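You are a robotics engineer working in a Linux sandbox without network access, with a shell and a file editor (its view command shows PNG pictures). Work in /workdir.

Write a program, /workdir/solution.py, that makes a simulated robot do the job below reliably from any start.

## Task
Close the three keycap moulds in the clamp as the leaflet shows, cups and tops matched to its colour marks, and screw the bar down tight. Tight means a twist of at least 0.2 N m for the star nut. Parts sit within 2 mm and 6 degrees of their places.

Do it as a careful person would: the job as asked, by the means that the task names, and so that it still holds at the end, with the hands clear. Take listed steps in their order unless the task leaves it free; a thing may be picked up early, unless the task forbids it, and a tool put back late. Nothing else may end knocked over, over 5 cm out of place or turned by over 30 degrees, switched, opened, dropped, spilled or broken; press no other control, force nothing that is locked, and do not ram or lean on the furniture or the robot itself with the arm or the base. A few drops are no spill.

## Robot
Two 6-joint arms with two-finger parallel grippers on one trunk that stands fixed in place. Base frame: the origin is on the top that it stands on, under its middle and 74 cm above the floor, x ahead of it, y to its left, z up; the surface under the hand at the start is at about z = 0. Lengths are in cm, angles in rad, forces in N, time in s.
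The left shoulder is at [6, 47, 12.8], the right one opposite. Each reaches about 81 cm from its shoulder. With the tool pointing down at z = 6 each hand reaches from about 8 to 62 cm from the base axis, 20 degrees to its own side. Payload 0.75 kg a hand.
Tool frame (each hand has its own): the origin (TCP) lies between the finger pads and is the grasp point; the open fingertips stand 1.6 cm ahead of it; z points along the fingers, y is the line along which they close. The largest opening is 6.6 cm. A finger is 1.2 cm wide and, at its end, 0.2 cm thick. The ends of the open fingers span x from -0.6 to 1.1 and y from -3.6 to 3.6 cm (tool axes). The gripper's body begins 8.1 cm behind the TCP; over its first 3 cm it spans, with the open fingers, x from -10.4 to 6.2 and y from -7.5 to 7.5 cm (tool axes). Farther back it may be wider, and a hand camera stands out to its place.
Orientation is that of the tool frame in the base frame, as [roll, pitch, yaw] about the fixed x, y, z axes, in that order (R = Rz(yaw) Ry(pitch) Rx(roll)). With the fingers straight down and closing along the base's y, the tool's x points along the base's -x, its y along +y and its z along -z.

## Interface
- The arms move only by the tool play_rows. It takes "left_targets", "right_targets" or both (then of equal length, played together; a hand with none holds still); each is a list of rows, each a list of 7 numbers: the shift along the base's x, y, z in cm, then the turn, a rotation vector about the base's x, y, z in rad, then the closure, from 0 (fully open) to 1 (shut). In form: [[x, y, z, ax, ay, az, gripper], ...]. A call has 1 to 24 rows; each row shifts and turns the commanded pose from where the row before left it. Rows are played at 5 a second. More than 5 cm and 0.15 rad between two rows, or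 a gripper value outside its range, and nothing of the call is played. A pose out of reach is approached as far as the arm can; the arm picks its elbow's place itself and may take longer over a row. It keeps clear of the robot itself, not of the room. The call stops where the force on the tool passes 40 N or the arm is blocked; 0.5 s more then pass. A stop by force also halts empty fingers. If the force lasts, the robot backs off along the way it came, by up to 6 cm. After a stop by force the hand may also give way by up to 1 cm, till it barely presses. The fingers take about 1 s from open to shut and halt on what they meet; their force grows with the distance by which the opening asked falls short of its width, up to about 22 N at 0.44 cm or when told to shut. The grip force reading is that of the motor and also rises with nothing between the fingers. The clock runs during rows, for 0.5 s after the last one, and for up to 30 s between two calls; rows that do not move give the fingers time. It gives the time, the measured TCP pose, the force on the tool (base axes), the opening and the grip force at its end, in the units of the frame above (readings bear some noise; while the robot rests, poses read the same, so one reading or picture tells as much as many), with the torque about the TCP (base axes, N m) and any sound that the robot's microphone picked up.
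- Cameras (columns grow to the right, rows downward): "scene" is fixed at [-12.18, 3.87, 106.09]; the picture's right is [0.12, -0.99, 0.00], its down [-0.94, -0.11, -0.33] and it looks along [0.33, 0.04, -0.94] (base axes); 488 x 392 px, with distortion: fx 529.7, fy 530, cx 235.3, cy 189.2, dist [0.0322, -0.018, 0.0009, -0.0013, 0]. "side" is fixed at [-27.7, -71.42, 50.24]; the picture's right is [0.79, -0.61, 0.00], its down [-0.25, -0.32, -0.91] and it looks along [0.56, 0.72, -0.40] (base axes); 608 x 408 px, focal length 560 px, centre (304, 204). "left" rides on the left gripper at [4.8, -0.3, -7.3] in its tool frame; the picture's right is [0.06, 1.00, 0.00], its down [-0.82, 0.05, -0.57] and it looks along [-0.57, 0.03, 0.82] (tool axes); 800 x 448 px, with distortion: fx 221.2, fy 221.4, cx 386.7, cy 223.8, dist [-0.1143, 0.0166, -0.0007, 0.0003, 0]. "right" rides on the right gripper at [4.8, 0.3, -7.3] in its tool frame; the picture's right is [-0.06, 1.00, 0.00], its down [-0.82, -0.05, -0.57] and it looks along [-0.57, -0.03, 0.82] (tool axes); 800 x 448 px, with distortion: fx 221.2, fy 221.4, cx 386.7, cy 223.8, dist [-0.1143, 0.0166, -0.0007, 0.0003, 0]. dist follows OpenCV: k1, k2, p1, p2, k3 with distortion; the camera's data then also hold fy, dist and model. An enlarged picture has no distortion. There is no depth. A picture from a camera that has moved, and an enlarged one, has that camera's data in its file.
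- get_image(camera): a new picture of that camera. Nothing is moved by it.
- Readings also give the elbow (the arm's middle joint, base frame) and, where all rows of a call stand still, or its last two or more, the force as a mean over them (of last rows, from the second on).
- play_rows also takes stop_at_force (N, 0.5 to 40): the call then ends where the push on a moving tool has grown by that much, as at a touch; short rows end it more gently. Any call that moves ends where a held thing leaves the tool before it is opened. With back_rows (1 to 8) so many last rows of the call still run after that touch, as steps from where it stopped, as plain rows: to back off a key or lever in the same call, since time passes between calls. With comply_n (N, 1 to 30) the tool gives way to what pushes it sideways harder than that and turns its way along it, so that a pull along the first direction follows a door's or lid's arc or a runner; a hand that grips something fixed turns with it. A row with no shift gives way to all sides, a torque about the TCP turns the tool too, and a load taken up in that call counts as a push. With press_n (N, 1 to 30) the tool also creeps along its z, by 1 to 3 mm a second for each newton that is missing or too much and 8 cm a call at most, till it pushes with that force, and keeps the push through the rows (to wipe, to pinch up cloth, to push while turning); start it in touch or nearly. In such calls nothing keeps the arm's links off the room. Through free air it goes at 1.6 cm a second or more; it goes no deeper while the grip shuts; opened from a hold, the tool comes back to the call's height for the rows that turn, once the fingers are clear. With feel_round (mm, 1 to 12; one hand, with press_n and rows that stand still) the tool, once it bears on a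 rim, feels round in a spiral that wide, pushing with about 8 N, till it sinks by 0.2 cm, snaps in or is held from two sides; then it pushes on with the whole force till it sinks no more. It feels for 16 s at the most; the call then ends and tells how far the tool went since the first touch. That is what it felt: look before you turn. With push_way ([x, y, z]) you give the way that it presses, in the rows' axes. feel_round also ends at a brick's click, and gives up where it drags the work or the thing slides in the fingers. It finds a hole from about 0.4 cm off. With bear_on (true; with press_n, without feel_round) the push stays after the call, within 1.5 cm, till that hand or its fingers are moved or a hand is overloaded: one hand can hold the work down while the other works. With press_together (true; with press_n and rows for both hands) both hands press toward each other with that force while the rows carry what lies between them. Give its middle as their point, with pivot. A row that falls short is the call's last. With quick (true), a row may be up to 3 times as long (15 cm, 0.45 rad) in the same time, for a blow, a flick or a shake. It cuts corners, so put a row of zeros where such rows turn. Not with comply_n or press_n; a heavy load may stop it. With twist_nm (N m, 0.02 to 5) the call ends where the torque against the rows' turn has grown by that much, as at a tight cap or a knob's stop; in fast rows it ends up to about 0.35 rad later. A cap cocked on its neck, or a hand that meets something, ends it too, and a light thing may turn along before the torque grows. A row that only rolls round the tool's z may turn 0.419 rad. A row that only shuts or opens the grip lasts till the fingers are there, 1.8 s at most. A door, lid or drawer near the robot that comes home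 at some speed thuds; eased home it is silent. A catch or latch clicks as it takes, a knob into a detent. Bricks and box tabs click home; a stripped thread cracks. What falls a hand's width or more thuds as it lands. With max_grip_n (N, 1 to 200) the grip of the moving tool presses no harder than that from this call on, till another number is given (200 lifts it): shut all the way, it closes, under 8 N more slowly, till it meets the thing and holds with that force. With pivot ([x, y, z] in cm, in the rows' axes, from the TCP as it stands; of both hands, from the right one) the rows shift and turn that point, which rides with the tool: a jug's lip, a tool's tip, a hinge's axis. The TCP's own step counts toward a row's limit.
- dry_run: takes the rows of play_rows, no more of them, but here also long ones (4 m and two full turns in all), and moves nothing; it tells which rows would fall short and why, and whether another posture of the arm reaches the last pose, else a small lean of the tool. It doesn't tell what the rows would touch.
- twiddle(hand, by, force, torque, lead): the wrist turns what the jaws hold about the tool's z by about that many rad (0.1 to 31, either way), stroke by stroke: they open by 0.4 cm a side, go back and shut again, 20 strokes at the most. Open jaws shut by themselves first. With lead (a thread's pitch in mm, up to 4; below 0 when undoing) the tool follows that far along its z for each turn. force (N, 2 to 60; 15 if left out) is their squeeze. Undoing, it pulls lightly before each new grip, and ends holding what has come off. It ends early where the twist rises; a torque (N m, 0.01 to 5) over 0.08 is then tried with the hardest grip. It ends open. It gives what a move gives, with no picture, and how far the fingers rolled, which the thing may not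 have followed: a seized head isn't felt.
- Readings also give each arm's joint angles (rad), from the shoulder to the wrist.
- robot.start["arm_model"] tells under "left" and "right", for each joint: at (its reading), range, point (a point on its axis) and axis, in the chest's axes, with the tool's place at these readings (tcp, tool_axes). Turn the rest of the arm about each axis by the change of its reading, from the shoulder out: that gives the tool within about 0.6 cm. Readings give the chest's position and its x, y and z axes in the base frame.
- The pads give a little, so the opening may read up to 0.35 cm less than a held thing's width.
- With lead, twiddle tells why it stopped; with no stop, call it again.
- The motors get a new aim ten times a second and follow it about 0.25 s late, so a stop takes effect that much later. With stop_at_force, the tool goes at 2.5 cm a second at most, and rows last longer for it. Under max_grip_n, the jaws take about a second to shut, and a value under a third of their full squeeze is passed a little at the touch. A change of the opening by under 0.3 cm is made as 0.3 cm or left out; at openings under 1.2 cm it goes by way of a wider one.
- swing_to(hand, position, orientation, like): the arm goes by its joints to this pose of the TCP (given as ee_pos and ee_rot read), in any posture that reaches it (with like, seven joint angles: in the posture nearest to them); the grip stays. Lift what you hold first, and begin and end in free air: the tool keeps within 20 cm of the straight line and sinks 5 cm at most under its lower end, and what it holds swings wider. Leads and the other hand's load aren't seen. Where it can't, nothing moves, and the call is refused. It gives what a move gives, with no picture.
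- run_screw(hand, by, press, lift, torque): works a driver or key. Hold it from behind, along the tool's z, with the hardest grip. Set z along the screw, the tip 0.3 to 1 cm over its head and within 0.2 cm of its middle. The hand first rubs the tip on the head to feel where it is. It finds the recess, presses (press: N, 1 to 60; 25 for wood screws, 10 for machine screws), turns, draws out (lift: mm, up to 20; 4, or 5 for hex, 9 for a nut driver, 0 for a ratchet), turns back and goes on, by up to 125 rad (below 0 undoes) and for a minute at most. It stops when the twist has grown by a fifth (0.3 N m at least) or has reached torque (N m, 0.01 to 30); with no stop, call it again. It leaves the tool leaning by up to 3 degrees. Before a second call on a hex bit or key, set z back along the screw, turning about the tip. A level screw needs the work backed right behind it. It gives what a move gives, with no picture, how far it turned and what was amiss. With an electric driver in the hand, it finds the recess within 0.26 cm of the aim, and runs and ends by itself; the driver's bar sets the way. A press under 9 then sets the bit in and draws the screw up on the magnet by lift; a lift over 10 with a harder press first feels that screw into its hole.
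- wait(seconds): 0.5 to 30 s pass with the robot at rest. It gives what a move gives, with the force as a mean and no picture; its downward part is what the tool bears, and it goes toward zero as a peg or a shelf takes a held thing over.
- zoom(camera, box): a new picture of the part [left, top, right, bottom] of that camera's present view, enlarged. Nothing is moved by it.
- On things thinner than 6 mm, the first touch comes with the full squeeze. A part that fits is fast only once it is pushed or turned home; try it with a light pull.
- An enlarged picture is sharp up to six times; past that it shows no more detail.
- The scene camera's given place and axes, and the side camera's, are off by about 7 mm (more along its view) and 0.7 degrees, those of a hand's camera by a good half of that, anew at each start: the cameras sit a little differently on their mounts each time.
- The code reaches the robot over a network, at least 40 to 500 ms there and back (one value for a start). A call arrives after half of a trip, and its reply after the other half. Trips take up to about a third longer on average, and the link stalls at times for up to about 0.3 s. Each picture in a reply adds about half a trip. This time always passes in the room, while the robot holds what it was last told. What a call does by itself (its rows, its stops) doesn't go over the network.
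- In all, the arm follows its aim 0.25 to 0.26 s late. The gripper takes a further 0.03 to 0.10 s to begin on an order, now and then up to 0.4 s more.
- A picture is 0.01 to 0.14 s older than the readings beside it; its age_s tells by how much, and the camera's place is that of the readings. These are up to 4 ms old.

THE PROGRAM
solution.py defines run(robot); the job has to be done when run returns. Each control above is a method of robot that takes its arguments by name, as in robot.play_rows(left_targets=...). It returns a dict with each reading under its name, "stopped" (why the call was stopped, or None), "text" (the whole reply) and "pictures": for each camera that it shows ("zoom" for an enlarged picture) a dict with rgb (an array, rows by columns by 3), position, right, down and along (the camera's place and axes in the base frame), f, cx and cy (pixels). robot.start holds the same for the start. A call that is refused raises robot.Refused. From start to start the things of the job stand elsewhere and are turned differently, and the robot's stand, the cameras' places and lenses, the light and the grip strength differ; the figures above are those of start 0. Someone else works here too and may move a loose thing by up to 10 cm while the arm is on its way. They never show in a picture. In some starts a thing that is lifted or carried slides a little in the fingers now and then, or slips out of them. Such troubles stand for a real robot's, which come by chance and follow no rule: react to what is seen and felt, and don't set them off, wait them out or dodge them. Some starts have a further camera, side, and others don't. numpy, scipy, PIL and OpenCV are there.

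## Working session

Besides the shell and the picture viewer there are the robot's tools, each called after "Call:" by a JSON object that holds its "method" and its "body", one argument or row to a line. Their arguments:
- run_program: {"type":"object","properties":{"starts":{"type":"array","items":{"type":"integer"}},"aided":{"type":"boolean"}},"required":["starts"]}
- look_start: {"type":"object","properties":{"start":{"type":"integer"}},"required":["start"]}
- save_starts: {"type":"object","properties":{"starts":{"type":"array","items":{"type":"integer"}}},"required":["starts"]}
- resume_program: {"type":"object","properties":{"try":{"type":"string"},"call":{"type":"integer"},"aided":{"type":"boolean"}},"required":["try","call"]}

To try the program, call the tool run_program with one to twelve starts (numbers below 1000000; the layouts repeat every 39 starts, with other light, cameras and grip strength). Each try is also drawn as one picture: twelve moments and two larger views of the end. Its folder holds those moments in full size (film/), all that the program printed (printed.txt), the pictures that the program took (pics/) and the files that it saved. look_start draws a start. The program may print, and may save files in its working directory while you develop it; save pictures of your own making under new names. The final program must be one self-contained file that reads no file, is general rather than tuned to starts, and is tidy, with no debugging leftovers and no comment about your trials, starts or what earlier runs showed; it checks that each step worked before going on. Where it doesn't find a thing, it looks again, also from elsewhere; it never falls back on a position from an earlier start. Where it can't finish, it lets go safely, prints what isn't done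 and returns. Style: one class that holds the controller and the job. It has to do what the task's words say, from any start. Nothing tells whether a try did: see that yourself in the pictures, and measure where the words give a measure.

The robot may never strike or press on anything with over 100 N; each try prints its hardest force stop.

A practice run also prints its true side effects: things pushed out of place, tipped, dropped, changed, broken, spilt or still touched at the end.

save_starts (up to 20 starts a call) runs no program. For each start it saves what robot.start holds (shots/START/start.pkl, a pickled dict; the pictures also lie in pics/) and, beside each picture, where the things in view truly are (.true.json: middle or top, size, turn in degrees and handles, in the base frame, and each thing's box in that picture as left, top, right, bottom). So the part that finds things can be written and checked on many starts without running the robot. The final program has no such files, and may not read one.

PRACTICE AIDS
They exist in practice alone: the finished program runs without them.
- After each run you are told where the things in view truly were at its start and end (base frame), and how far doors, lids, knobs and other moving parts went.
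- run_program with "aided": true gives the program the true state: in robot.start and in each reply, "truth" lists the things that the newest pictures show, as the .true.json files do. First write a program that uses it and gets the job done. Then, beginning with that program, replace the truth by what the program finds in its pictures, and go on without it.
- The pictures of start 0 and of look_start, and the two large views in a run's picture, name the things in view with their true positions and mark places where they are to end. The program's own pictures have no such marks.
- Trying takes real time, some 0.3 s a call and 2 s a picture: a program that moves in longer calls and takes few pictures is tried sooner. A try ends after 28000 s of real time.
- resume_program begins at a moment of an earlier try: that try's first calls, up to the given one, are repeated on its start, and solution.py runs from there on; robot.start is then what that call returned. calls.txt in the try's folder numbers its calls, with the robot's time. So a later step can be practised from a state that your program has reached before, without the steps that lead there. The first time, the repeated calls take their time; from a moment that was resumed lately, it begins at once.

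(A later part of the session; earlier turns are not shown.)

```bash
cd /workdir && wc -l src/* && cat dev/build.sh && cat src/a_geometry* src/b_parts*
```

```text
  200 src/a_geometry.py
  189 src/b_parts.py
  165 src/c_pictures.py
   82 src/d_finding.py
  274 src/e_control.py
  157 src/f_survey.py
   99 src/g_plan.py
  254 src/h_parts.py
   67 src/i_nuts.py
   38 src/j_job.py
    4 src/z_run.py
 1529 total
#!/bin/bash
# build.sh [experiment file]
cd /workdir
if [ -n "$1" ]; then cat src/[a-y]_*.py dev/devtail.py "$1" > solution.py; else cat src/[a-z]_*.py > solution.py; fi
python3 -m py_compile solution.py
"""Closes three keycap moulds in their clamp and screws the pressure bar down.

Lengths are in cm, angles in rad. Poses are 4 x 4 matrices. Every part is known by its shape,
which is laid onto the edges in the cameras' pictures.
"""
from functools import lru_cache
from itertools import combinations, permutations, product
from types import SimpleNamespace as Record

import cv2
import numpy as np
from scipy.spatial import ConvexHull
from scipy.spatial.transform import Rotation


# ---------------------------------------------------------------- poses

def pose(position=(0, 0, 0), rotation=None):
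    matrix = np.eye(4)
    matrix[:3, 3] = position
    if rotation is not None:
        matrix[:3, :3] = rotation
    return matrix


def turn(vector):
    return Rotation.from_rotvec(vector).as_matrix()


def turn_of(matrix):
    return Rotation.from_matrix(matrix[:3, :3]).as_rotvec()


def upright(x=0.0, y=0.0, z=0.0, yaw=0.0):
    cos, sin = np.cos(yaw), np.sin(yaw)
    return np.array([[cos, -sin, 0, x], [sin, cos, 0, y], [0, 0, 1, z], [0, 0, 0, 1]])


def inverse(matrix):
    back = matrix[:3, :3].T
    return pose(-back @ matrix[:3, 3], back)


def carry(matrix, points):
    return np.asarray(points, float) @ matrix[:3, :3].T + matrix[:3, 3]


def yaw_of(matrix):
    return np.arctan2(matrix[1, 0] - matrix[0, 1], matrix[0, 0] + matrix[1, 1])


def tilt_of(matrix):
    return np.arccos(np.clip(matrix[2, 2], -1, 1))


def wrap(angle, period=2 * np.pi):
    return (angle + period / 2) % period - period / 2


def length(vector):
    return float(np.linalg.norm(vector))


def unit(vectors):
    return vectors / np.maximum(np.linalg.norm(vectors, axis=-1, keepdims=True), 1e-9)


def difference(goal, now):
    """The shift and the turn that lead from one pose to another."""
    return np.r_[goal[:3, 3] - now[:3, 3], turn_of(goal @ inverse(now))]


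def advanced(matrix, step):
    return pose(matrix[:3, 3] + step[:3], turn(step[3:6]) @ matrix[:3, :3])


def raised(matrix, height):
    return upright(z=height) @ matrix


# ---------------------------------------------------------------- convex solids, as rows of planes

def hull(corners):
    return np.unique(ConvexHull(corners).equations.round(4), axis=0)


def block(x, y, z):
    return hull(list(product(x, y, z)))


def placed(solids, matrix, grown=0.0):
    back = inverse(matrix)
    return [planes @ back - [0, 0, 0, grown] for planes in solids]


def distance_to(planes, points):
    return (points @ planes[:, :3].T + planes[:, 3]).max(axis=1)


def hidden_by(planes, eye, points):
    """Which of the points the solid hides from the eye."""
    start = planes[:, :3] @ eye + planes[:, 3]
    fall = start - (points @ planes[:, :3].T + planes[:, 3])
    share = start / np.where(abs(fall) < 1e-9, 1e-9, fall)
    enters = np.where(fall >= 0, share, 0).max(axis=1, initial=0)
    leaves = np.where(fall < 0, share, 1).min(axis=1, initial=1)
    return enters < leaves


# ---------------------------------------------------------------- shapes

def loft(levels, at=(0.0, 0.0), corner=0.0, lobes=None, cut=False):
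    """A solid (or a cut) through levels of (z, half x, half y); with lobes it is round or a star."""
    return Record(levels=np.array(levels, float), at=np.array(at, float), corner=corner, lobes=lobes, cut=cut)


def outline(piece, level):
    z, half_x, half_y = level
    if piece.lobes is not None:
        angle = np.linspace(0, 2 * np.pi, 72 if piece.lobes else 20, endpoint=False)
        radius = half_x + piece.lobes * np.cos(6 * angle)
        flat = np.c_[radius * np.cos(angle), radius * np.sin(angle)]
    else:
        quarter = np.array([[half_x, half_y - piece.corner], [half_x - piece.corner, half_y]])
        half = np.vstack([quarter, quarter[::-1] * [-1, 1]])
        flat = np.vstack([half, -half])[::1 if piece.corner else 2]
    return np.c_[flat + piece.at, np.full(len(flat), z)]


def along(start, end, spacing):
    """Points on a straight edge, kept off its ends, each with the edge's direction."""
    start, end = np.array(start, float), np.array(end, float)
    count = int(length(end - start) / spacing)
    share = (np.arange(count)[:, None] + 1) / (count + 1)
    return np.hstack([start + share * (end - start), np.tile(unit(end - start), (count, 1))])


def shape(pieces, spacing, marks=()):
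    """The edges and the outer solids of a thing that is made of lofts, with the edges of marks on it."""
    edges, solids = list(marks), []
    for piece in pieces:
        rings = [outline(piece, level) for level in piece.levels]
        for ring in rings:
            if piece.lobes is None:
                edges += [along(ring[i - 1], ring[i], spacing) for i in range(len(ring))]
            else:
                edges.append(np.hstack([ring, unit(np.roll(ring, -1, axis=0) - np.roll(ring, 1, axis=0))]))
        if piece.lobes is None:
            edges += [along(a, b, spacing) for lower, upper in zip(rings, rings[1:]) for a, b in zip(lower, upper)]
        if len(rings) > 1 and not piece.cut:
            solids.append(hull(np.vstack(rings)[::6 if piece.lobes else 1]))
    return Record(pieces=[p for p in pieces if len(p.levels) > 1], edges=np.vstack(edges), solids=solids, scale=np.ones(3))


def squeezed(form, scale):
    """The shape of a soft thing that is pressed to these shares of its size."""
    return Record(pieces=form.pieces, edges=np.hstack([form.edges[:, :3] * scale, unit(form.edges[:, 3:] * scale)]),
                  solids=[planes / [*scale, 1] for planes in form.solids], scale=np.array(scale))


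def inside(form, points):
    solid = np.zeros(len(points), bool)
    for piece in form.pieces:
        skin = 0.012 if piece.cut else -0.012
        z = piece.levels[:, 0]
        near = np.flatnonzero((points[:, 2] > z[0] - skin) & (points[:, 2] < z[-1] + skin))
        x, y = (points[near, :2] - piece.at).T
        half_x = np.interp(points[near, 2], z, piece.levels[:, 1]) + skin
        if piece.lobes is None:
            half_y = np.interp(points[near, 2], z, piece.levels[:, 2]) + skin
            x, y = abs(x), abs(y)
            hit = (x < half_x) & (y < half_y) & (x + y < half_x + half_y - piece.corner)
        else:
            hit = np.hypot(x, y) < half_x + piece.lobes * np.cos(6 * np.arctan2(y, x))
        solid[near[hit]] = not piece.cut
    return solid


RAY = np.r_[np.arange(0.03, 0.4, 0.05), np.arange(0.4, 3.2, 0.14), np.arange(3.2, 9.0, 0.3)]


def edges_from(form, eye):
    """A shape's edge points, with the flanks that its round posts show to an eye (both in the shape's frame)."""
    edges = [form.edges]
    for piece in form.pieces:
        if piece.lobes == 0 and not piece.cut:
            towards = unit(eye[:2] - piece.at)
            (foot, radius, _), (head, _, _) = piece.levels[:2]
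            for side in (radius, -radius):
                flank = (piece.at + side * np.array([-towards[1], towards[0]])) * form.scale[:2]
                edges.append(along((*flank, foot), (*flank, head), 0.1))
    return np.vstack(edges)


def hides(form, eye, points):
    """Which of its own points a shape hides from an eye."""
    rays = points[:, None] + RAY[:, None] * unit(eye - points)[:, None]
    return inside(form, rays.reshape(-1, 3) / form.scale).reshape(len(points), len(RAY)).any(axis=1)


# ---------------------------------------------------------------- the parts and the hand

POCKETS = (-6.0, 0.0, 6.0)
STUDS = (-10.2, 10.2)


def squares(*levels):
    return [(z, half, half) for z, half in levels]


def cross_mark(reach, half, z):
    corners = [(reach, -half), (reach, half), (half, half), (half, reach)]
    return [along(*carry(upright(z=z, yaw=quarter * np.pi / 2), [(*a, 0), (*b, 0)]), 0.035)
            for quarter in range(4) for a, b in zip(corners, corners[1:])]


def clamp_pieces():
    pieces = [loft([(0.15, 11.5, 3.5), (1.37, 11.5, 3.5)])]
    for x in POCKETS:
        pieces += [loft([(0.79, 1.865, 2.46), (1.37, 1.865, 2.46)], (x, 0), cut=True), loft([(0.79, 1.3, 1.9)], (x, 0)),
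                   loft([(1.37, 1.6, 0.3)], (x, 3)), loft([(1.37, 1.6, 0.3)], (x, -3))]
    return pieces + [loft(squares((1.37, 0.3), (6.75, 0.3), (7.0, 0.22)), (x, 0), lobes=0) for x in STUDS]


SHAPES = {
    'clamp': shape(clamp_pieces(), 0.25),
    'cup': shape([loft([(0.12, 1.8, 2.4), (2.15, 1.8, 2.4), (2.2, 1.75, 2.35)], corner=0.1),
                  loft(squares((1.89, 1.24), (2.2, 1.24)), corner=0.1, cut=True),
                  loft(squares((0.8, 0.747), (1.89, 0.94)), corner=0.1, cut=True)]
                 + [loft(squares((2.2, 0.3), (2.5, 0.3), (2.8, 0.176)), (0, y), lobes=0) for y in (1.84, -1.84)], 0.15),
    'core': shape([loft(squares((0, 0.6), (0.78, 0.74)), corner=0.08),
                   loft(squares((0.78, 1.2), (1.0, 1.2)), corner=0.07),
                   loft(squares((1.0, 0.65), (2.15, 0.65), (2.3, 0.52)), corner=0.07)],
                  0.12, cross_mark(0.19, 0.057, 2.305)),
    'top': shape([loft([(0, 1.8, 2.4), (1.6, 1.8, 2.4)]), loft(squares((0, 0.72), (1.6, 0.71)), cut=True)]
                 + [loft(squares((0, 0.337), (1.6, 0.337)), (0, y), lobes=0, cut=True) for y in (1.84, -1.84)], 0.15),
    'bar': shape([loft([(0, 11.28, 1.47), (0.98, 11.28, 1.47)])]
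                 + [loft(squares((0, 0.39), (0.98, 0.39)), (x, 0), lobes=0, cut=True) for x in STUDS], 0.25),
    'nut': shape([loft(squares((0.03, 1.3), (1.22, 1.3), (1.3, 1.25)), lobes=0.111),
                  loft(squares((0, 0.335), (1.3, 0.335)), lobes=0, cut=True)], 0.15),
}


def sort_of(name, **facts):
    edges = SHAPES[name].edges
    return Record(name=name, form=SHAPES[name], radius=np.hypot(edges[:, 0], edges[:, 1]).max(),
                  height=edges[:, 2].max(), **facts)


# period: the turn after which it looks the same; face: the height of its main face; patch: a spot that shows its
# colour; tips: how high the fingertips take it; widths: across its y and its x; seat: its height on what bears it;
# entry: how far above the seat it first meets that.
SORTS = {each.name: each for each in (
    sort_of('clamp', period=np.pi, face=1.37, patch=(3.0, 1.0, 1.37), seat=0.0),
    sort_of('cup', period=np.pi, face=2.2, patch=(1.5, 1.8, 2.2), tips=1.0, widths=(4.8, 3.6), seat=0.8, entry=0.58),
    sort_of('core', period=np.pi / 2, face=1.0, patch=(0.37, 0.37, 2.3), tips=1.25, widths=(1.3,), seat=1.2, entry=1.0),
    sort_of('top', period=np.pi, face=1.6, patch=(1.3, 1.4, 1.6), tips=0.4, widths=(4.8, 3.6), seat=2.2, entry=1.21),
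    sort_of('bar', period=np.pi, face=0.98, patch=(5.0, 0.7, 1.0), tips=0.25, widths=(3.0,), seat=4.6, entry=2.4),
    sort_of('nut', period=np.pi / 3, face=1.3, patch=(0.6, 0.6, 1.3), tips=0.4, widths=(2.8,), seat=6.1, entry=0.9))}


@lru_cache(maxsize=None)
def stack_of(parts):
    """The shape of the clamp together with the parts on it, each given by its sort's name, its x and its height."""
    *pieces, one_stud, other_stud = clamp_pieces()
    for name, x, z in parts:
        for piece in SHAPES[name].pieces[:1 if name == 'cup' else None]:
            pieces.append(loft(piece.levels[[0, -1]] + (z, 0, 0), piece.at + (x, 0), piece.corner, piece.lobes, piece.cut))
    return shape(pieces + [one_stud, other_stud], 0.25)


def on_leaflet(across, up):
    """A point on the face of the leaflet, which leans back from the middle of its foot."""
    return across, 0.454 * up, 0.891 * up


LEAFLET = shape([], 0, [along(on_leaflet(-21, up), on_leaflet(21, up), 0.8) for up in (0, 13.8)]
                + [along(on_leaflet(x, 0), on_leaflet(x, 14), 0.5) for x in (-21, -10.1, 0, 10.1, 21)])

WIDEST = 6.6
TIP = 1.6


def finger_corner(gap, side, height, near, outer):
    """A corner of a finger's cross-section, so high above its tip; near is the camera's side."""
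    x = 0.843 + 0.191 * height if near else -0.157 - 0.351 * height
    y = 0.18 + 0.452 * height if outer else 0.098 * height
    return x, side * (gap / 2 + y), TIP - height


def finger_outline(gap):
    edges = []
    for side in (1, -1):
        for a, b in (((0, 0, 0), (0, 1, 0)), ((0, 1, 0), (0, 1, 1)), ((0, 0, 0), (3.5, 0, 0)), ((0, 1, 1), (3.5, 1, 1))):
            edges.append(along(finger_corner(gap, side, *a), finger_corner(gap, side, *b), 0.06 if b[0] == 0 else 0.15))
    return shape([], 0, edges)


@lru_cache(maxsize=64)
def finger_solids(gap):
    solids = []
    for side in (1, -1):
        corners = [finger_corner(gap, side, *key) for key in product((0, 6.5), (0, 1), (0, 1))]
        solids.append(hull(corners + [(x, y, -8.1) for x, y, _ in corners[4:]]))
    return solids


HAND_BOXES = (((-2.5, 2.5), (-7.5, 7.5), (-11.5, -8.1)), ((2, 7), (-2.6, 2.6), (-12, -6.6)),
              ((-13, -2), (-3, 3), (-17, -9)), ((-4.5, 4.5), (-4.5, 4.5), (-24, -11)))
HAND_BODY = [block(*box) for box in HAND_BOXES]
HAND_CORNERS = np.array([corner for box in HAND_BOXES for corner in product(*box)])


def grip_on(sort, quarter=0, lean=0.0):
    """How the tool stands on a part: turned by quarters and leaning about the line along which it closes."""
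    off_axis = 0.0 if sort.name == 'nut' else 0.34
    tool = (upright(z=sort.tips + 0.4 * abs(np.sin(lean)), yaw=quarter * np.pi / 2)
            @ pose(rotation=turn((0, np.pi + lean, 0))) @ pose((-off_axis, 0, -TIP)))
    width = sort.widths[quarter % len(sort.widths)]
    return Record(tool=tool, width=width, opening=min(width + 1.5, WIDEST), lean=lean, quarter=quarter)


# ---------------------------------------------------------------- the arm

WRIST = 20.0
LINKS = (30.6, 30.0)
ROLL_LIMIT = 2.85


def joint_effects(model, angles):
    """How each joint shifts and turns the tool, per rad, at these readings."""
    frame, pivots, axes = np.eye(4), [], []
    for point, axis, change in zip(np.array(model['point']), np.array(model['axis']), np.subtract(angles, model['at'])):
        if axis.any():
            pivots.append(carry(frame, point))
            axes.append(frame[:3, :3] @ axis)
            rotation = turn(axis * change)
            frame = frame @ pose(point - rotation @ point, rotation)
    return np.vstack([np.cross(axes, carry(frame, model['tcp']) - pivots).T, np.transpose(axes)])


def heading(shoulder, point):
    return np.arctan2(point[1] - shoulder[1], point[0] - shoulder[0])


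def stretch(shoulder, tool):
    return length(carry(tool, (0, 0, -WRIST)) - shoulder)


DOWN = pose(rotation=np.diag([-1.0, 1.0, -1.0]))


def roll(shoulder, tool):
    """How far the hand is rolled out of the plane of its arm."""
    return wrap(yaw_of(tool @ DOWN) - heading(shoulder, carry(tool, (0, 0, -WRIST))))


def forearm(shoulder, tool):
    """The pose whose x leads from the wrist to the elbow."""
    wrist = carry(tool, (0, 0, -WRIST))
    span = min(length(wrist - shoulder), sum(LINKS) - 0.1)
    bend = np.arccos(np.clip((span ** 2 + LINKS[1] ** 2 - LINKS[0] ** 2) / (2 * span * LINKS[1]), -1, 1))
    slope = bend + np.arcsin(np.clip((shoulder[2] - wrist[2]) / span, -1, 1))
    return upright(*wrist, heading(wrist, shoulder)) @ pose(rotation=turn((0, -slope, 0)))


FOREARM = [block((-3, LINKS[1]), (-4, 4), (-4, 4))]


def sweep_between(shoulder, start, end, step=3.0, swing=0.13):
    """Poses on the straight way between two, rolling the way round that the wrist allows."""
    rolls = roll(shoulder, start), roll(shoulder, end)
    leans = [turn_of(upright(yaw=-yaw_of(each @ DOWN)) @ each @ DOWN) for each in (start, end)]
    headings = [heading(shoulder, carry(each, (0, 0, -WRIST))) for each in (start, end)]
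    yaw = rolls[1] - rolls[0] + wrap(headings[1] - headings[0])
    count = int(max(length(end[:3, 3] - start[:3, 3]) / step, (abs(yaw) + length(leans[1] - leans[0])) / swing)) + 1
    poses = []
    for share in np.arange(1, count + 1) / count:
        tilted = pose(rotation=turn(leans[0] + share * (leans[1] - leans[0]))) @ DOWN
        position = start[:3, 3] + share * (end[:3, 3] - start[:3, 3])
        poses.append(upright(*position, yaw_of(start @ DOWN) + share * yaw) @ tilted)
    return poses


def post(centre, radius, heights):
    angles = np.arange(0, 2 * np.pi, 1.5 / radius)
    return [(centre[0] + radius * np.cos(a), centre[1] + radius * np.sin(a), z) for a in angles for z in heights]
```

```bash
cd /workdir && cat src/e_control* src/i_nuts* src/j_job* src/z_run*
```

```text
# ---------------------------------------------------------------- the controller and the job

FRICTION = np.array([0.0042, 0.0125, 0.0046, 0.0012, 0.002, 0.005])
TABLE = (0, 56, -52, 52)
LEANS = (0, 0.2, -0.2, 0.35, -0.35, 0.5, -0.5, 0.7, -0.7, -0.85)
PEEKS = {'bar': ((0, 4, 0), (0, -4, 0), (0, 5, -5)), 'nut': ((-2.3, 0, 0), (0, 0, -4))}

# How far a pose is trusted before a picture is taken: its spread along and about the thing's own axes.
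LEVEL = (1.0, 1.0, 0.5, 0.03, 0.03, 0.2)
NEAR = (0.4, 0.4, 0.3, 0.012, 0.012, 0.03)
KNOWN = (0.15, 0.15, 0.15, 0.007, 0.007, 0.007)
LOOSE = (0.5, 0.5, 0.5, 0.1, 0.1, 0.1)
IN_PLACE = (0.1, 0.1, 0.02, 0.003, 0.003, 0.03)
FROM_ABOVE = (1.0, 1.0, 0.3, 0.008, 0.008, 0.1)
BAR_IN_HAND = (0.2, 0.1, 0.2, 0.005, 0.03, 0.02)
BAR_IN_AIR = (0.6, 0.08, 0.25, 0.005, 0.015, 0.004)
BAR_ON_STUDS = (0.6, 0.4, 0.02, 0.005, 0.006, 0.008)


class MouldCloser:
    def __init__(self, robot):
        self.robot = robot
        self.reading = robot.start
        self.arms = [self.arm_from(robot.start, 'left'), self.arm_from(robot.start, 'right')]
        self.scene = robot.start['pictures']['scene']
        self.scene_shift = np.zeros(3)
        self.leaflet = None
        self.clamp = self.thing('clamp')
        self.cups = [self.thing('cup', self.clamp, x) for x in POCKETS]
        self.cores = [self.thing('core', cup) for cup in self.cups]
        self.tops = [self.thing('top', cup) for cup in self.cups]
        self.bar = self.thing('bar', self.clamp)
        self.nuts = [self.thing('nut', self.clamp, x) for x in STUDS]
        self.parts = [*self.cups, *self.cores, *self.tops, self.bar, *self.nuts]

    @staticmethod
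    def thing(name, bearer=None, x=0.0):
        return Record(sort=SORTS[name], bearer=bearer, x=x, place=None, lost=True, seated=False, tint=np.zeros(2))

    def arm_from(self, start, name):
        model, picture = start['arm_model'][name], start['pictures'][name]
        arm = Record(name=name, model=model, lens=picture, error=np.zeros(6), rest=np.zeros(6), lag=np.zeros(6),
                     shoulder=np.add(start['chest position'], model['point'][1]), axis=DOWN[:3, 2],
                     closure=0.0, free=np.inf, load=None, hold=None, plan=None)
        arm.given_mount = arm.mount = inverse(self.read(arm)) @ camera_of(picture)
        return arm

    # ------------------------------------------------------------ moving

    def read(self, arm):
        angles = self.reading[f'{arm.name}_ee_rot']
        return pose(self.reading[f'{arm.name}_ee_pos'], Rotation.from_euler('xyz', angles).as_matrix())

    def gap(self, arm):
        return self.reading[f'{arm.name}_finger_gap']

    def borne(self, arm):
        """Whether something pushes the hand up, clearly more than on its last way down through the air."""
        return self.reading[f'{arm.name}_wrist_force'][2] > arm.free + 7

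    def arm_axes(self, arm):
        return np.kron(np.eye(2), turn((0, 0, heading(arm.shoulder, self.read(arm)[:3, 3]))))

    def tool(self, arm, read=None):
        """Where the tool truly is: the reading, with the error that the hand's camera has shown."""
        return advanced(self.read(arm) if read is None else read, self.arm_axes(arm) @ arm.error)

    def effects(self, arm):
        return joint_effects(arm.model, self.reading[f'{arm.name}_joint angles'])

    def play(self, arm, steps, **options):
        """Plays the steps of one hand. Tells why it was stopped, if it was."""
        rows = []
        for step in steps:
            wanted = arm.rest + step
            row = np.r_[wanted[:3].round(2), wanted[3:].round(3)]
            arm.rest, arm.axis = wanted - row, turn(row[3:]) @ arm.axis
            rows.append([*map(float, row), arm.closure])
        for first in range(0, len(rows), 24):
            self.reading = self.robot.play_rows(**{f'{arm.name}_targets': rows[first:first + 24]}, **options)
            if self.reading['stopped']:
                self.note('stopped', self.reading['stopped'], self.gap(arm), self.force(arm))
                arm.lag = np.zeros(6)
                break
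        if arm.load and not self.holds(arm):
            raise RuntimeError(f'the {arm.load.sort.name} is not in the {arm.name} hand')
        return self.reading['stopped']

    def nudge(self, arm, error, pace=1.5):
        """Moves the tool by a short step, and each joint that takes part through its friction first."""
        effects, before = self.effects(arm), self.read(arm)
        change = np.linalg.solve(effects, error)
        driven, edge = abs(change) > 0.0006, np.sign(change) * FRICTION
        slack = effects @ np.where(driven, edge - arm.lag, 0)
        count = int(max(length(error[:3]) / pace, length(error[3:]) / 0.08)) + 1
        stopped = self.play(arm, [error / count + slack * (row == 0) for row in range(count)] + [np.zeros(6)])
        if not stopped:
            arm.lag += np.linalg.solve(effects, error + slack - difference(self.read(arm), before))
            arm.lag += driven * min(0.4 + 0.4 * length(error[:3]), 1) * (edge - arm.lag)
        return stopped

    def relax(self, arm):
        """Takes the strain out of the joints, so that the hand stays where it is when it lets go."""
        self.play(arm, [-self.effects(arm) @ arm.lag, np.zeros(6)])
        arm.lag = np.zeros(6)

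    def steer(self, arm, goal, side=0.1, height=0.15, angle=0.012, tries=6):
        """Brings the tool to a pose nearby. Tells whether it got within the given distances."""
        for attempt in range(tries + 1):
            error = difference(goal, self.tool(arm))
            good = length(error[:2]) < side, abs(error[2]) < height, length(error[3:]) < angle
            if all(good) or attempt == tries or self.borne(arm):
                return all(good)
            if good[1]:
                error[2] = 0
            if good[2]:
                effects = self.effects(arm)[:, :3]
                error = effects @ np.linalg.solve(effects[:3], error[:3])
            if self.nudge(arm, error):
                return False

    def set_gap(self, arm, gap, **options):
        arm.closure = float(np.clip(1 - gap / WIDEST, 0, 1))
        self.play(arm, [np.zeros(6)] * 2, **options)

    def follow(self, arm, poses):
        arm.free = np.inf
        steps = [difference(b, a) for a, b in zip([self.tool(arm)] + poses, poses)]
        stopped = self.play(arm, steps)
        to_joints = np.linalg.pinv(self.effects(arm))
        for step in [] if stopped else steps:
            arm.lag = np.clip(arm.lag + to_joints @ step, -FRICTION, FRICTION)
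        return stopped

    # ------------------------------------------------------------ keeping clear

    def obstacles(self, without=()):
        """Points on all that the hands must not meet."""
        points = [post((0, 0), 5.2, (1, 3)), post((0, 0), 3.5, range(5, 40, 2))]
        for arm in self.arms:
            points += [post(arm.shoulder, 10.5, (2,)), post(arm.shoulder, 7, range(4, 17, 3))]
        if self.leaflet is not None:
            face = [on_leaflet(x, up) for x in np.arange(21, -46, -1.5) for up in np.arange(0, 30.1, 1.5)]
            back = [(21, 19.3 - y * 0.43, z) for x, y, z in face if x == 21]
            points.append(carry(self.leaflet, face + back))
        for thing in self.lying(without):
            points.append(carry(thing.place, thing.sort.form.edges[::2, :3]))
            if thing is self.clamp:
                points.append(carry(thing.place, [(x, 0, z) for x in STUDS for z in np.arange(1.2, 7, 0.4)]))
        return np.vstack(points)

    def lying(self, without=()):
        left_out = [*without, *(arm.load for arm in self.arms)]
        return [thing for thing in [self.clamp, *self.parts]
                if not thing.lost and not any(thing is other for other in left_out)]

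    @staticmethod
    def room(arm, tool, solids, points):
        """The least distances from the points: of the given solids (tool frame), and of the hand's body and forearm."""
        local = carry(inverse(tool), points)
        near = local[np.linalg.norm(local, axis=1) < 27]
        upper = carry(inverse(forearm(arm.shoulder, tool)), points[points[:, 2] > 17])
        bulk = [distance_to(planes, near).min(initial=9) for planes in HAND_BODY]
        return (min(distance_to(planes, near).min(initial=9) for planes in solids),
                min(*bulk, distance_to(FOREARM[0], upper).min(initial=9), carry(tool, HAND_CORNERS)[:, 2].min()))

    def carried(self, arm):
        solids = finger_solids(self.gap(arm))
        return solids + placed(self.held_form(arm).solids, arm.hold) if arm.load else solids

    def route(self, arm, goal):
        """The poses of the best way to the goal: up, across, if need be by way of the open table, and down."""
        start, points, solids = self.tool(arm), self.obstacles(), self.carried(arm)
        middle = (start[:3, 3] + goal[:3, 3]) / 2
        detours = [[], [(19, np.clip(middle[1], -28, 28))], [(28, np.clip(middle[1], -35, 35))]]
        options = []
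        for height, detour in product((0, 8, 11, 14, 20, 28), detours):
            ends = [raised(each, max(0, height - each[2, 3])) for each in (start, goal)]
            stops = [pose((x, y, max(end[2, 3] for end in ends)), end[:3, :3]) for x, y in detour for end in ends]
            legs = [start, ends[0], *stops, ends[1], goal]
            poses = [each for a, b in zip(legs, legs[1:]) if length(difference(b, a)) > 1e-3
                     for each in sweep_between(arm.shoulder, a, b)]
            options.append((len(poses) * 0.02 + height * 0.03 * bool(arm.load), poses))
        best = Record(cost=np.inf, poses=[goal])
        for cost, poses in sorted(options, key=lambda option: option[0]):
            worst = 0.0
            for each in poses[:-1]:
                if cost + worst >= best.cost:
                    break
                rising = length(each[:2, 3] - start[:2, 3]) < 0.01
                room = min(*self.room(arm, each, solids, points), np.inf if rising else each[2, 3] - 4)
                worst = max(worst, 2 * (2.5 - room), 5 * (stretch(arm.shoulder, each) - 59),
                            16 - length(each[:2, 3] - arm.shoulder[:2]))
            if cost + worst < best.cost:
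                best = Record(cost=cost + worst, poses=poses)
        return best.poses

    def travel(self, arm, goal):
        stopped = self.follow(arm, self.route(arm, goal))
        if stopped:
            raise RuntimeError(f'the {arm.name} hand was stopped on its way: {stopped}')
        self.steer(arm, goal, 0.4, 0.4, 0.03, tries=2)

    @staticmethod
    def parking(arm):
        return upright(22, arm.shoulder[1] * 1.19, 25) @ DOWN

    def park(self, arm):
        if length(difference(self.parking(arm), self.tool(arm))[:3]) > 4:
            self.travel(arm, self.parking(arm))

    def make_way(self, arm):
        self.park(self.arms[arm is self.arms[0]])

    def rise(self, arm, height):
        self.nudge(arm, np.r_[0, 0, height, 0, 0, 0])
        arm.free = np.inf

    # ------------------------------------------------------------ looking

    def look(self, arm, points=None):
        """An enlarged picture of the hand's camera that shows these points, or all that it sees."""
        lens = arm.lens
        size = np.array(lens['rgb'].shape[1::-1], float)
        low, high = np.zeros(2), size
        if points is not None:
            local = carry(inverse(self.tool(arm) @ arm.mount), points)
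            ray = local[:, :2] / np.maximum(local[:, 2:], 0.45 * np.linalg.norm(local, axis=1, keepdims=True))
            square = (ray ** 2).sum(axis=1, keepdims=True)
            pixels = lens['f'] * ray * (1 + lens['dist'][0] * square + lens['dist'][1] * square ** 2)
            pixels = np.clip(pixels + [lens['cx'], lens['cy']], 0, size)
            half = size * np.clip((np.ptp(pixels, axis=0) / size).max(), 1 / 5, 1) / 2
            middle = np.clip((pixels.min(axis=0) + pixels.max(axis=0)) / 2, half, size - half)
            low, high = middle - half, middle + half
        view = view_of(self.robot.zoom(camera=arm.name, box=[*map(float, low), *map(float, high)])['pictures']['zoom'])
        view.read = view.camera @ inverse(arm.given_mount)
        view.camera = self.tool(arm, view.read) @ arm.mount
        return view

    def screen(self, arm, view, thing, within=()):
        """Tells the view what may hide the thing: the fingers, what they hold and the other things."""
        tool = self.tool(arm, view.read)
        view.camera = tool @ arm.mount
        view.solids = placed(finger_solids(self.gap(arm)), tool, 0.08)
        if arm.load and arm.load is not thing:
            view.solids += placed(self.held_form(arm).solids, tool @ arm.hold, 0.08)
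        for other in self.lying([thing, thing.bearer, self.clamp, *within]):
            if length(other.place[:3, 3] - tool[:3, 3]) < 18 + other.sort.radius:
                view.solids += placed(other.sort.form.solids, other.place, 0.04)
        if thing.bearer is not None and thing is not arm.load:
            for bearer in (thing.bearer, self.clamp):
                view.solids += placed(bearer.sort.form.solids, bearer.place, -0.05)
        return view

    @staticmethod
    def surroundings(thing, margin, place=None):
        """The corners of a box round a thing."""
        edges = thing.sort.form.edges[:, :3]
        corners = list(product(*zip(edges.min(axis=0) - [margin, margin, 0], edges.max(axis=0) + [margin, margin, 0])))
        return carry(thing.place if place is None else place, corners)

    def calibrate(self, arm):
        """Finds where the hand's camera truly sits, from how it sees the fingers."""
        self.play(arm, [np.zeros(6)] * 3)
        picture = self.robot.zoom(camera=arm.name, box=[250, 130, 550, 298])['pictures']['zoom']
        view = view_of(picture)
        view.camera = arm.given_mount = inverse(self.read(arm)) @ view.camera
        offsets = product(sorted(np.arange(-1.6, 1.7, 0.2), key=abs), (0, -0.7, 0.7), (0, -0.7, 0.7))
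        places = [pose(view.camera[:3, :3] @ (x, y, z)) for z, x, y in offsets]
        fingers = search(view, finger_outline(self.gap(arm)), places, 0.45, (0.6, 0.6, 0.6, 0.007, 0.007, 0.007))
        arm.mount = inverse(fingers.place) @ arm.given_mount
        return fingers.quality > 0.75

    # ------------------------------------------------------------ screwing the nuts down

    def on_nut(self, arm, nut, angle):
        """The pose of the tool on a nut, rolled so far out of the plane of its arm."""
        centre = nut.place[:3, 3]
        return upright(*centre, heading(arm.shoulder, centre) + angle) @ grip_on(nut.sort).tool

    def strokes_for(self, nut):
        """The arm that best turns a nut, and the rolls between which it has room to."""
        points, options = self.obstacles([self.clamp, *self.parts]), []
        rolls = np.linspace(-2.6, 2.6, 27)
        for arm in self.arms:
            strains = [self.strain(arm, self.on_nut(arm, nut, angle), WIDEST, points, 3) for angle in rolls]
            options += [(max(strains[low:high + 1]) + 20 / (rolls[high] - rolls[low]), arm.name, rolls[high], rolls[low])
                        for low, high in combinations(range(len(rolls)), 2)]
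        cost, name, start, end = min(options)
        if cost == np.inf:
            raise LookupError('neither hand has room to turn a nut')
        return self.arms[name == 'right'], start, end

    def spin(self, arm, angle, pace=0.4, **options):
        """Rolls the tool about its own axis; a positive angle screws down."""
        count = int(abs(angle) / pace) + 1
        return self.play(arm, [np.r_[0, 0, 0, arm.axis * angle / count]] * count + [np.zeros(6)] * 2, **options)

    def sight_nut(self, arm, nut, reach):
        """Measures where a nut is on its stud, and where the clamp has got to."""
        view = self.look_at_seat(arm, nut, self.surroundings(nut, reach))
        if not self.sight(arm, self.clamp, view, reach, 0.04, LEVEL if reach > 1 else NEAR):
            self.clamp.lost = True
            raise RuntimeError('the clamp is not where it was')
        places = turned_copies(nut.sort, nut.place, 1)
        found = search(self.screen(arm, view, nut), nut.sort.form, places, 0.5, (0.3, 0.3, 0.3, 0.02, 0.02, 0.5))
        self.note('nut', view, nut, found, 'REL', self.rel(nut, found.place))
        if found.quality < 0.55:
            raise RuntimeError('a nut cannot be made out on its stud')
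        nut.place = upright(*found.place[:3, 3], yaw_of(found.place))

    def screw(self, nut, twist=None):
        """Turns a nut, stroke by stroke: till it takes this twist or, with none, till it is just above the bar."""
        self.find(self.clamp)
        arm, start, end = self.strokes_for(nut)
        self.note('SCREW', arm.name, start, None, end)
        self.make_way(arm)
        self.travel(arm, raised(self.on_nut(arm, nut, start), 3))
        self.set_gap(arm, WIDEST)
        self.sight_nut(arm, nut, 2.0)
        self.steer(arm, raised(self.on_nut(arm, nut, start), 1.5), 0.3, 0.3, 0.02, tries=2)
        for stroke in range(int(75 / (start - end))):
            self.sight_nut(arm, nut, 0.8)
            if twist is None and nut.place[2, 3] < 5.72:
                nut.down = True
                break
            goal = self.on_nut(arm, nut, roll(arm.shoulder, self.tool(arm)))
            self.steer(arm, goal, 0.06, 0.12, 0.01)
            self.set_gap(arm, 0)
            self.note('shut', self.err(arm, goal), self.gap(arm), None, self.force(arm))
            stopped = self.spin(arm, roll(arm.shoulder, self.tool(arm)) - end, twist_nm=twist or 0.2)
            self.note('spun', roll(arm.shoulder, self.tool(arm)), self.gap(arm), None, self.force(arm), (self.tool(arm) - goal)[:3, 3])
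            self.checkpoint(f'stroke{self.robot.n}') if stopped else None; self.note
            self.set_gap(arm, 5.5)
            if stopped:
                nut.down, nut.tight = True, twist is not None
                break
            self.spin(arm, roll(arm.shoulder, self.tool(arm)) - start)
        self.rise(arm, 4)

    # ------------------------------------------------------------ the job

    def get_ready(self):
        for arm in self.arms:
            start = self.tool(arm)
            back = upright(min(start[0, 3], 28), start[1, 3], 25) @ DOWN
            self.follow(arm, sweep_between(arm.shoulder, start, back) + sweep_between(arm.shoulder, back, self.parking(arm)))
            self.note('calibrated', self.calibrate(arm))
        for arm in self.arms:
            self.persist(lambda: self.anchor(arm), lambda: not self.clamp.lost, 'finding the clamp')

    def close_moulds(self):
        for group in (self.cups, self.cores, self.tops, [self.bar], self.nuts):
            for part in group:
                self.find(part)
            if group is self.cores or group is self.nuts:
                self.share_out(group)
            for part in sorted(group, key=lambda part: self.direct_plan(part).cost):
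                self.persist(lambda: self.attempt(part), lambda: part.seated, f'seating a {part.sort.name}')
                self.note('SEATED', part.sort.name); self.checkpoint(f'{part.sort.name}{self.robot.n}')

    def tighten(self):
        second, first = sorted(self.nuts, key=lambda nut: nut.x)
        for nut in self.nuts:
            nut.down = nut.tight = False
        self.persist(lambda: self.screw(first), lambda: first.down, 'running a nut down', 3)
        for nut in (second, first):
            self.checkpoint(f'screw{self.robot.n}'); self.note
            self.persist(lambda: self.screw(nut, 0.3), lambda: nut.tight, 'tightening a nut', 3)

    def run(self):
        try:
            self.get_ready()
            self.close_moulds()
            self.tighten()
        except (LookupError, RuntimeError, self.robot.Refused) as trouble:
            print(f'Not done: {trouble}.')


def run(robot):
    MouldCloser(robot).run()
```

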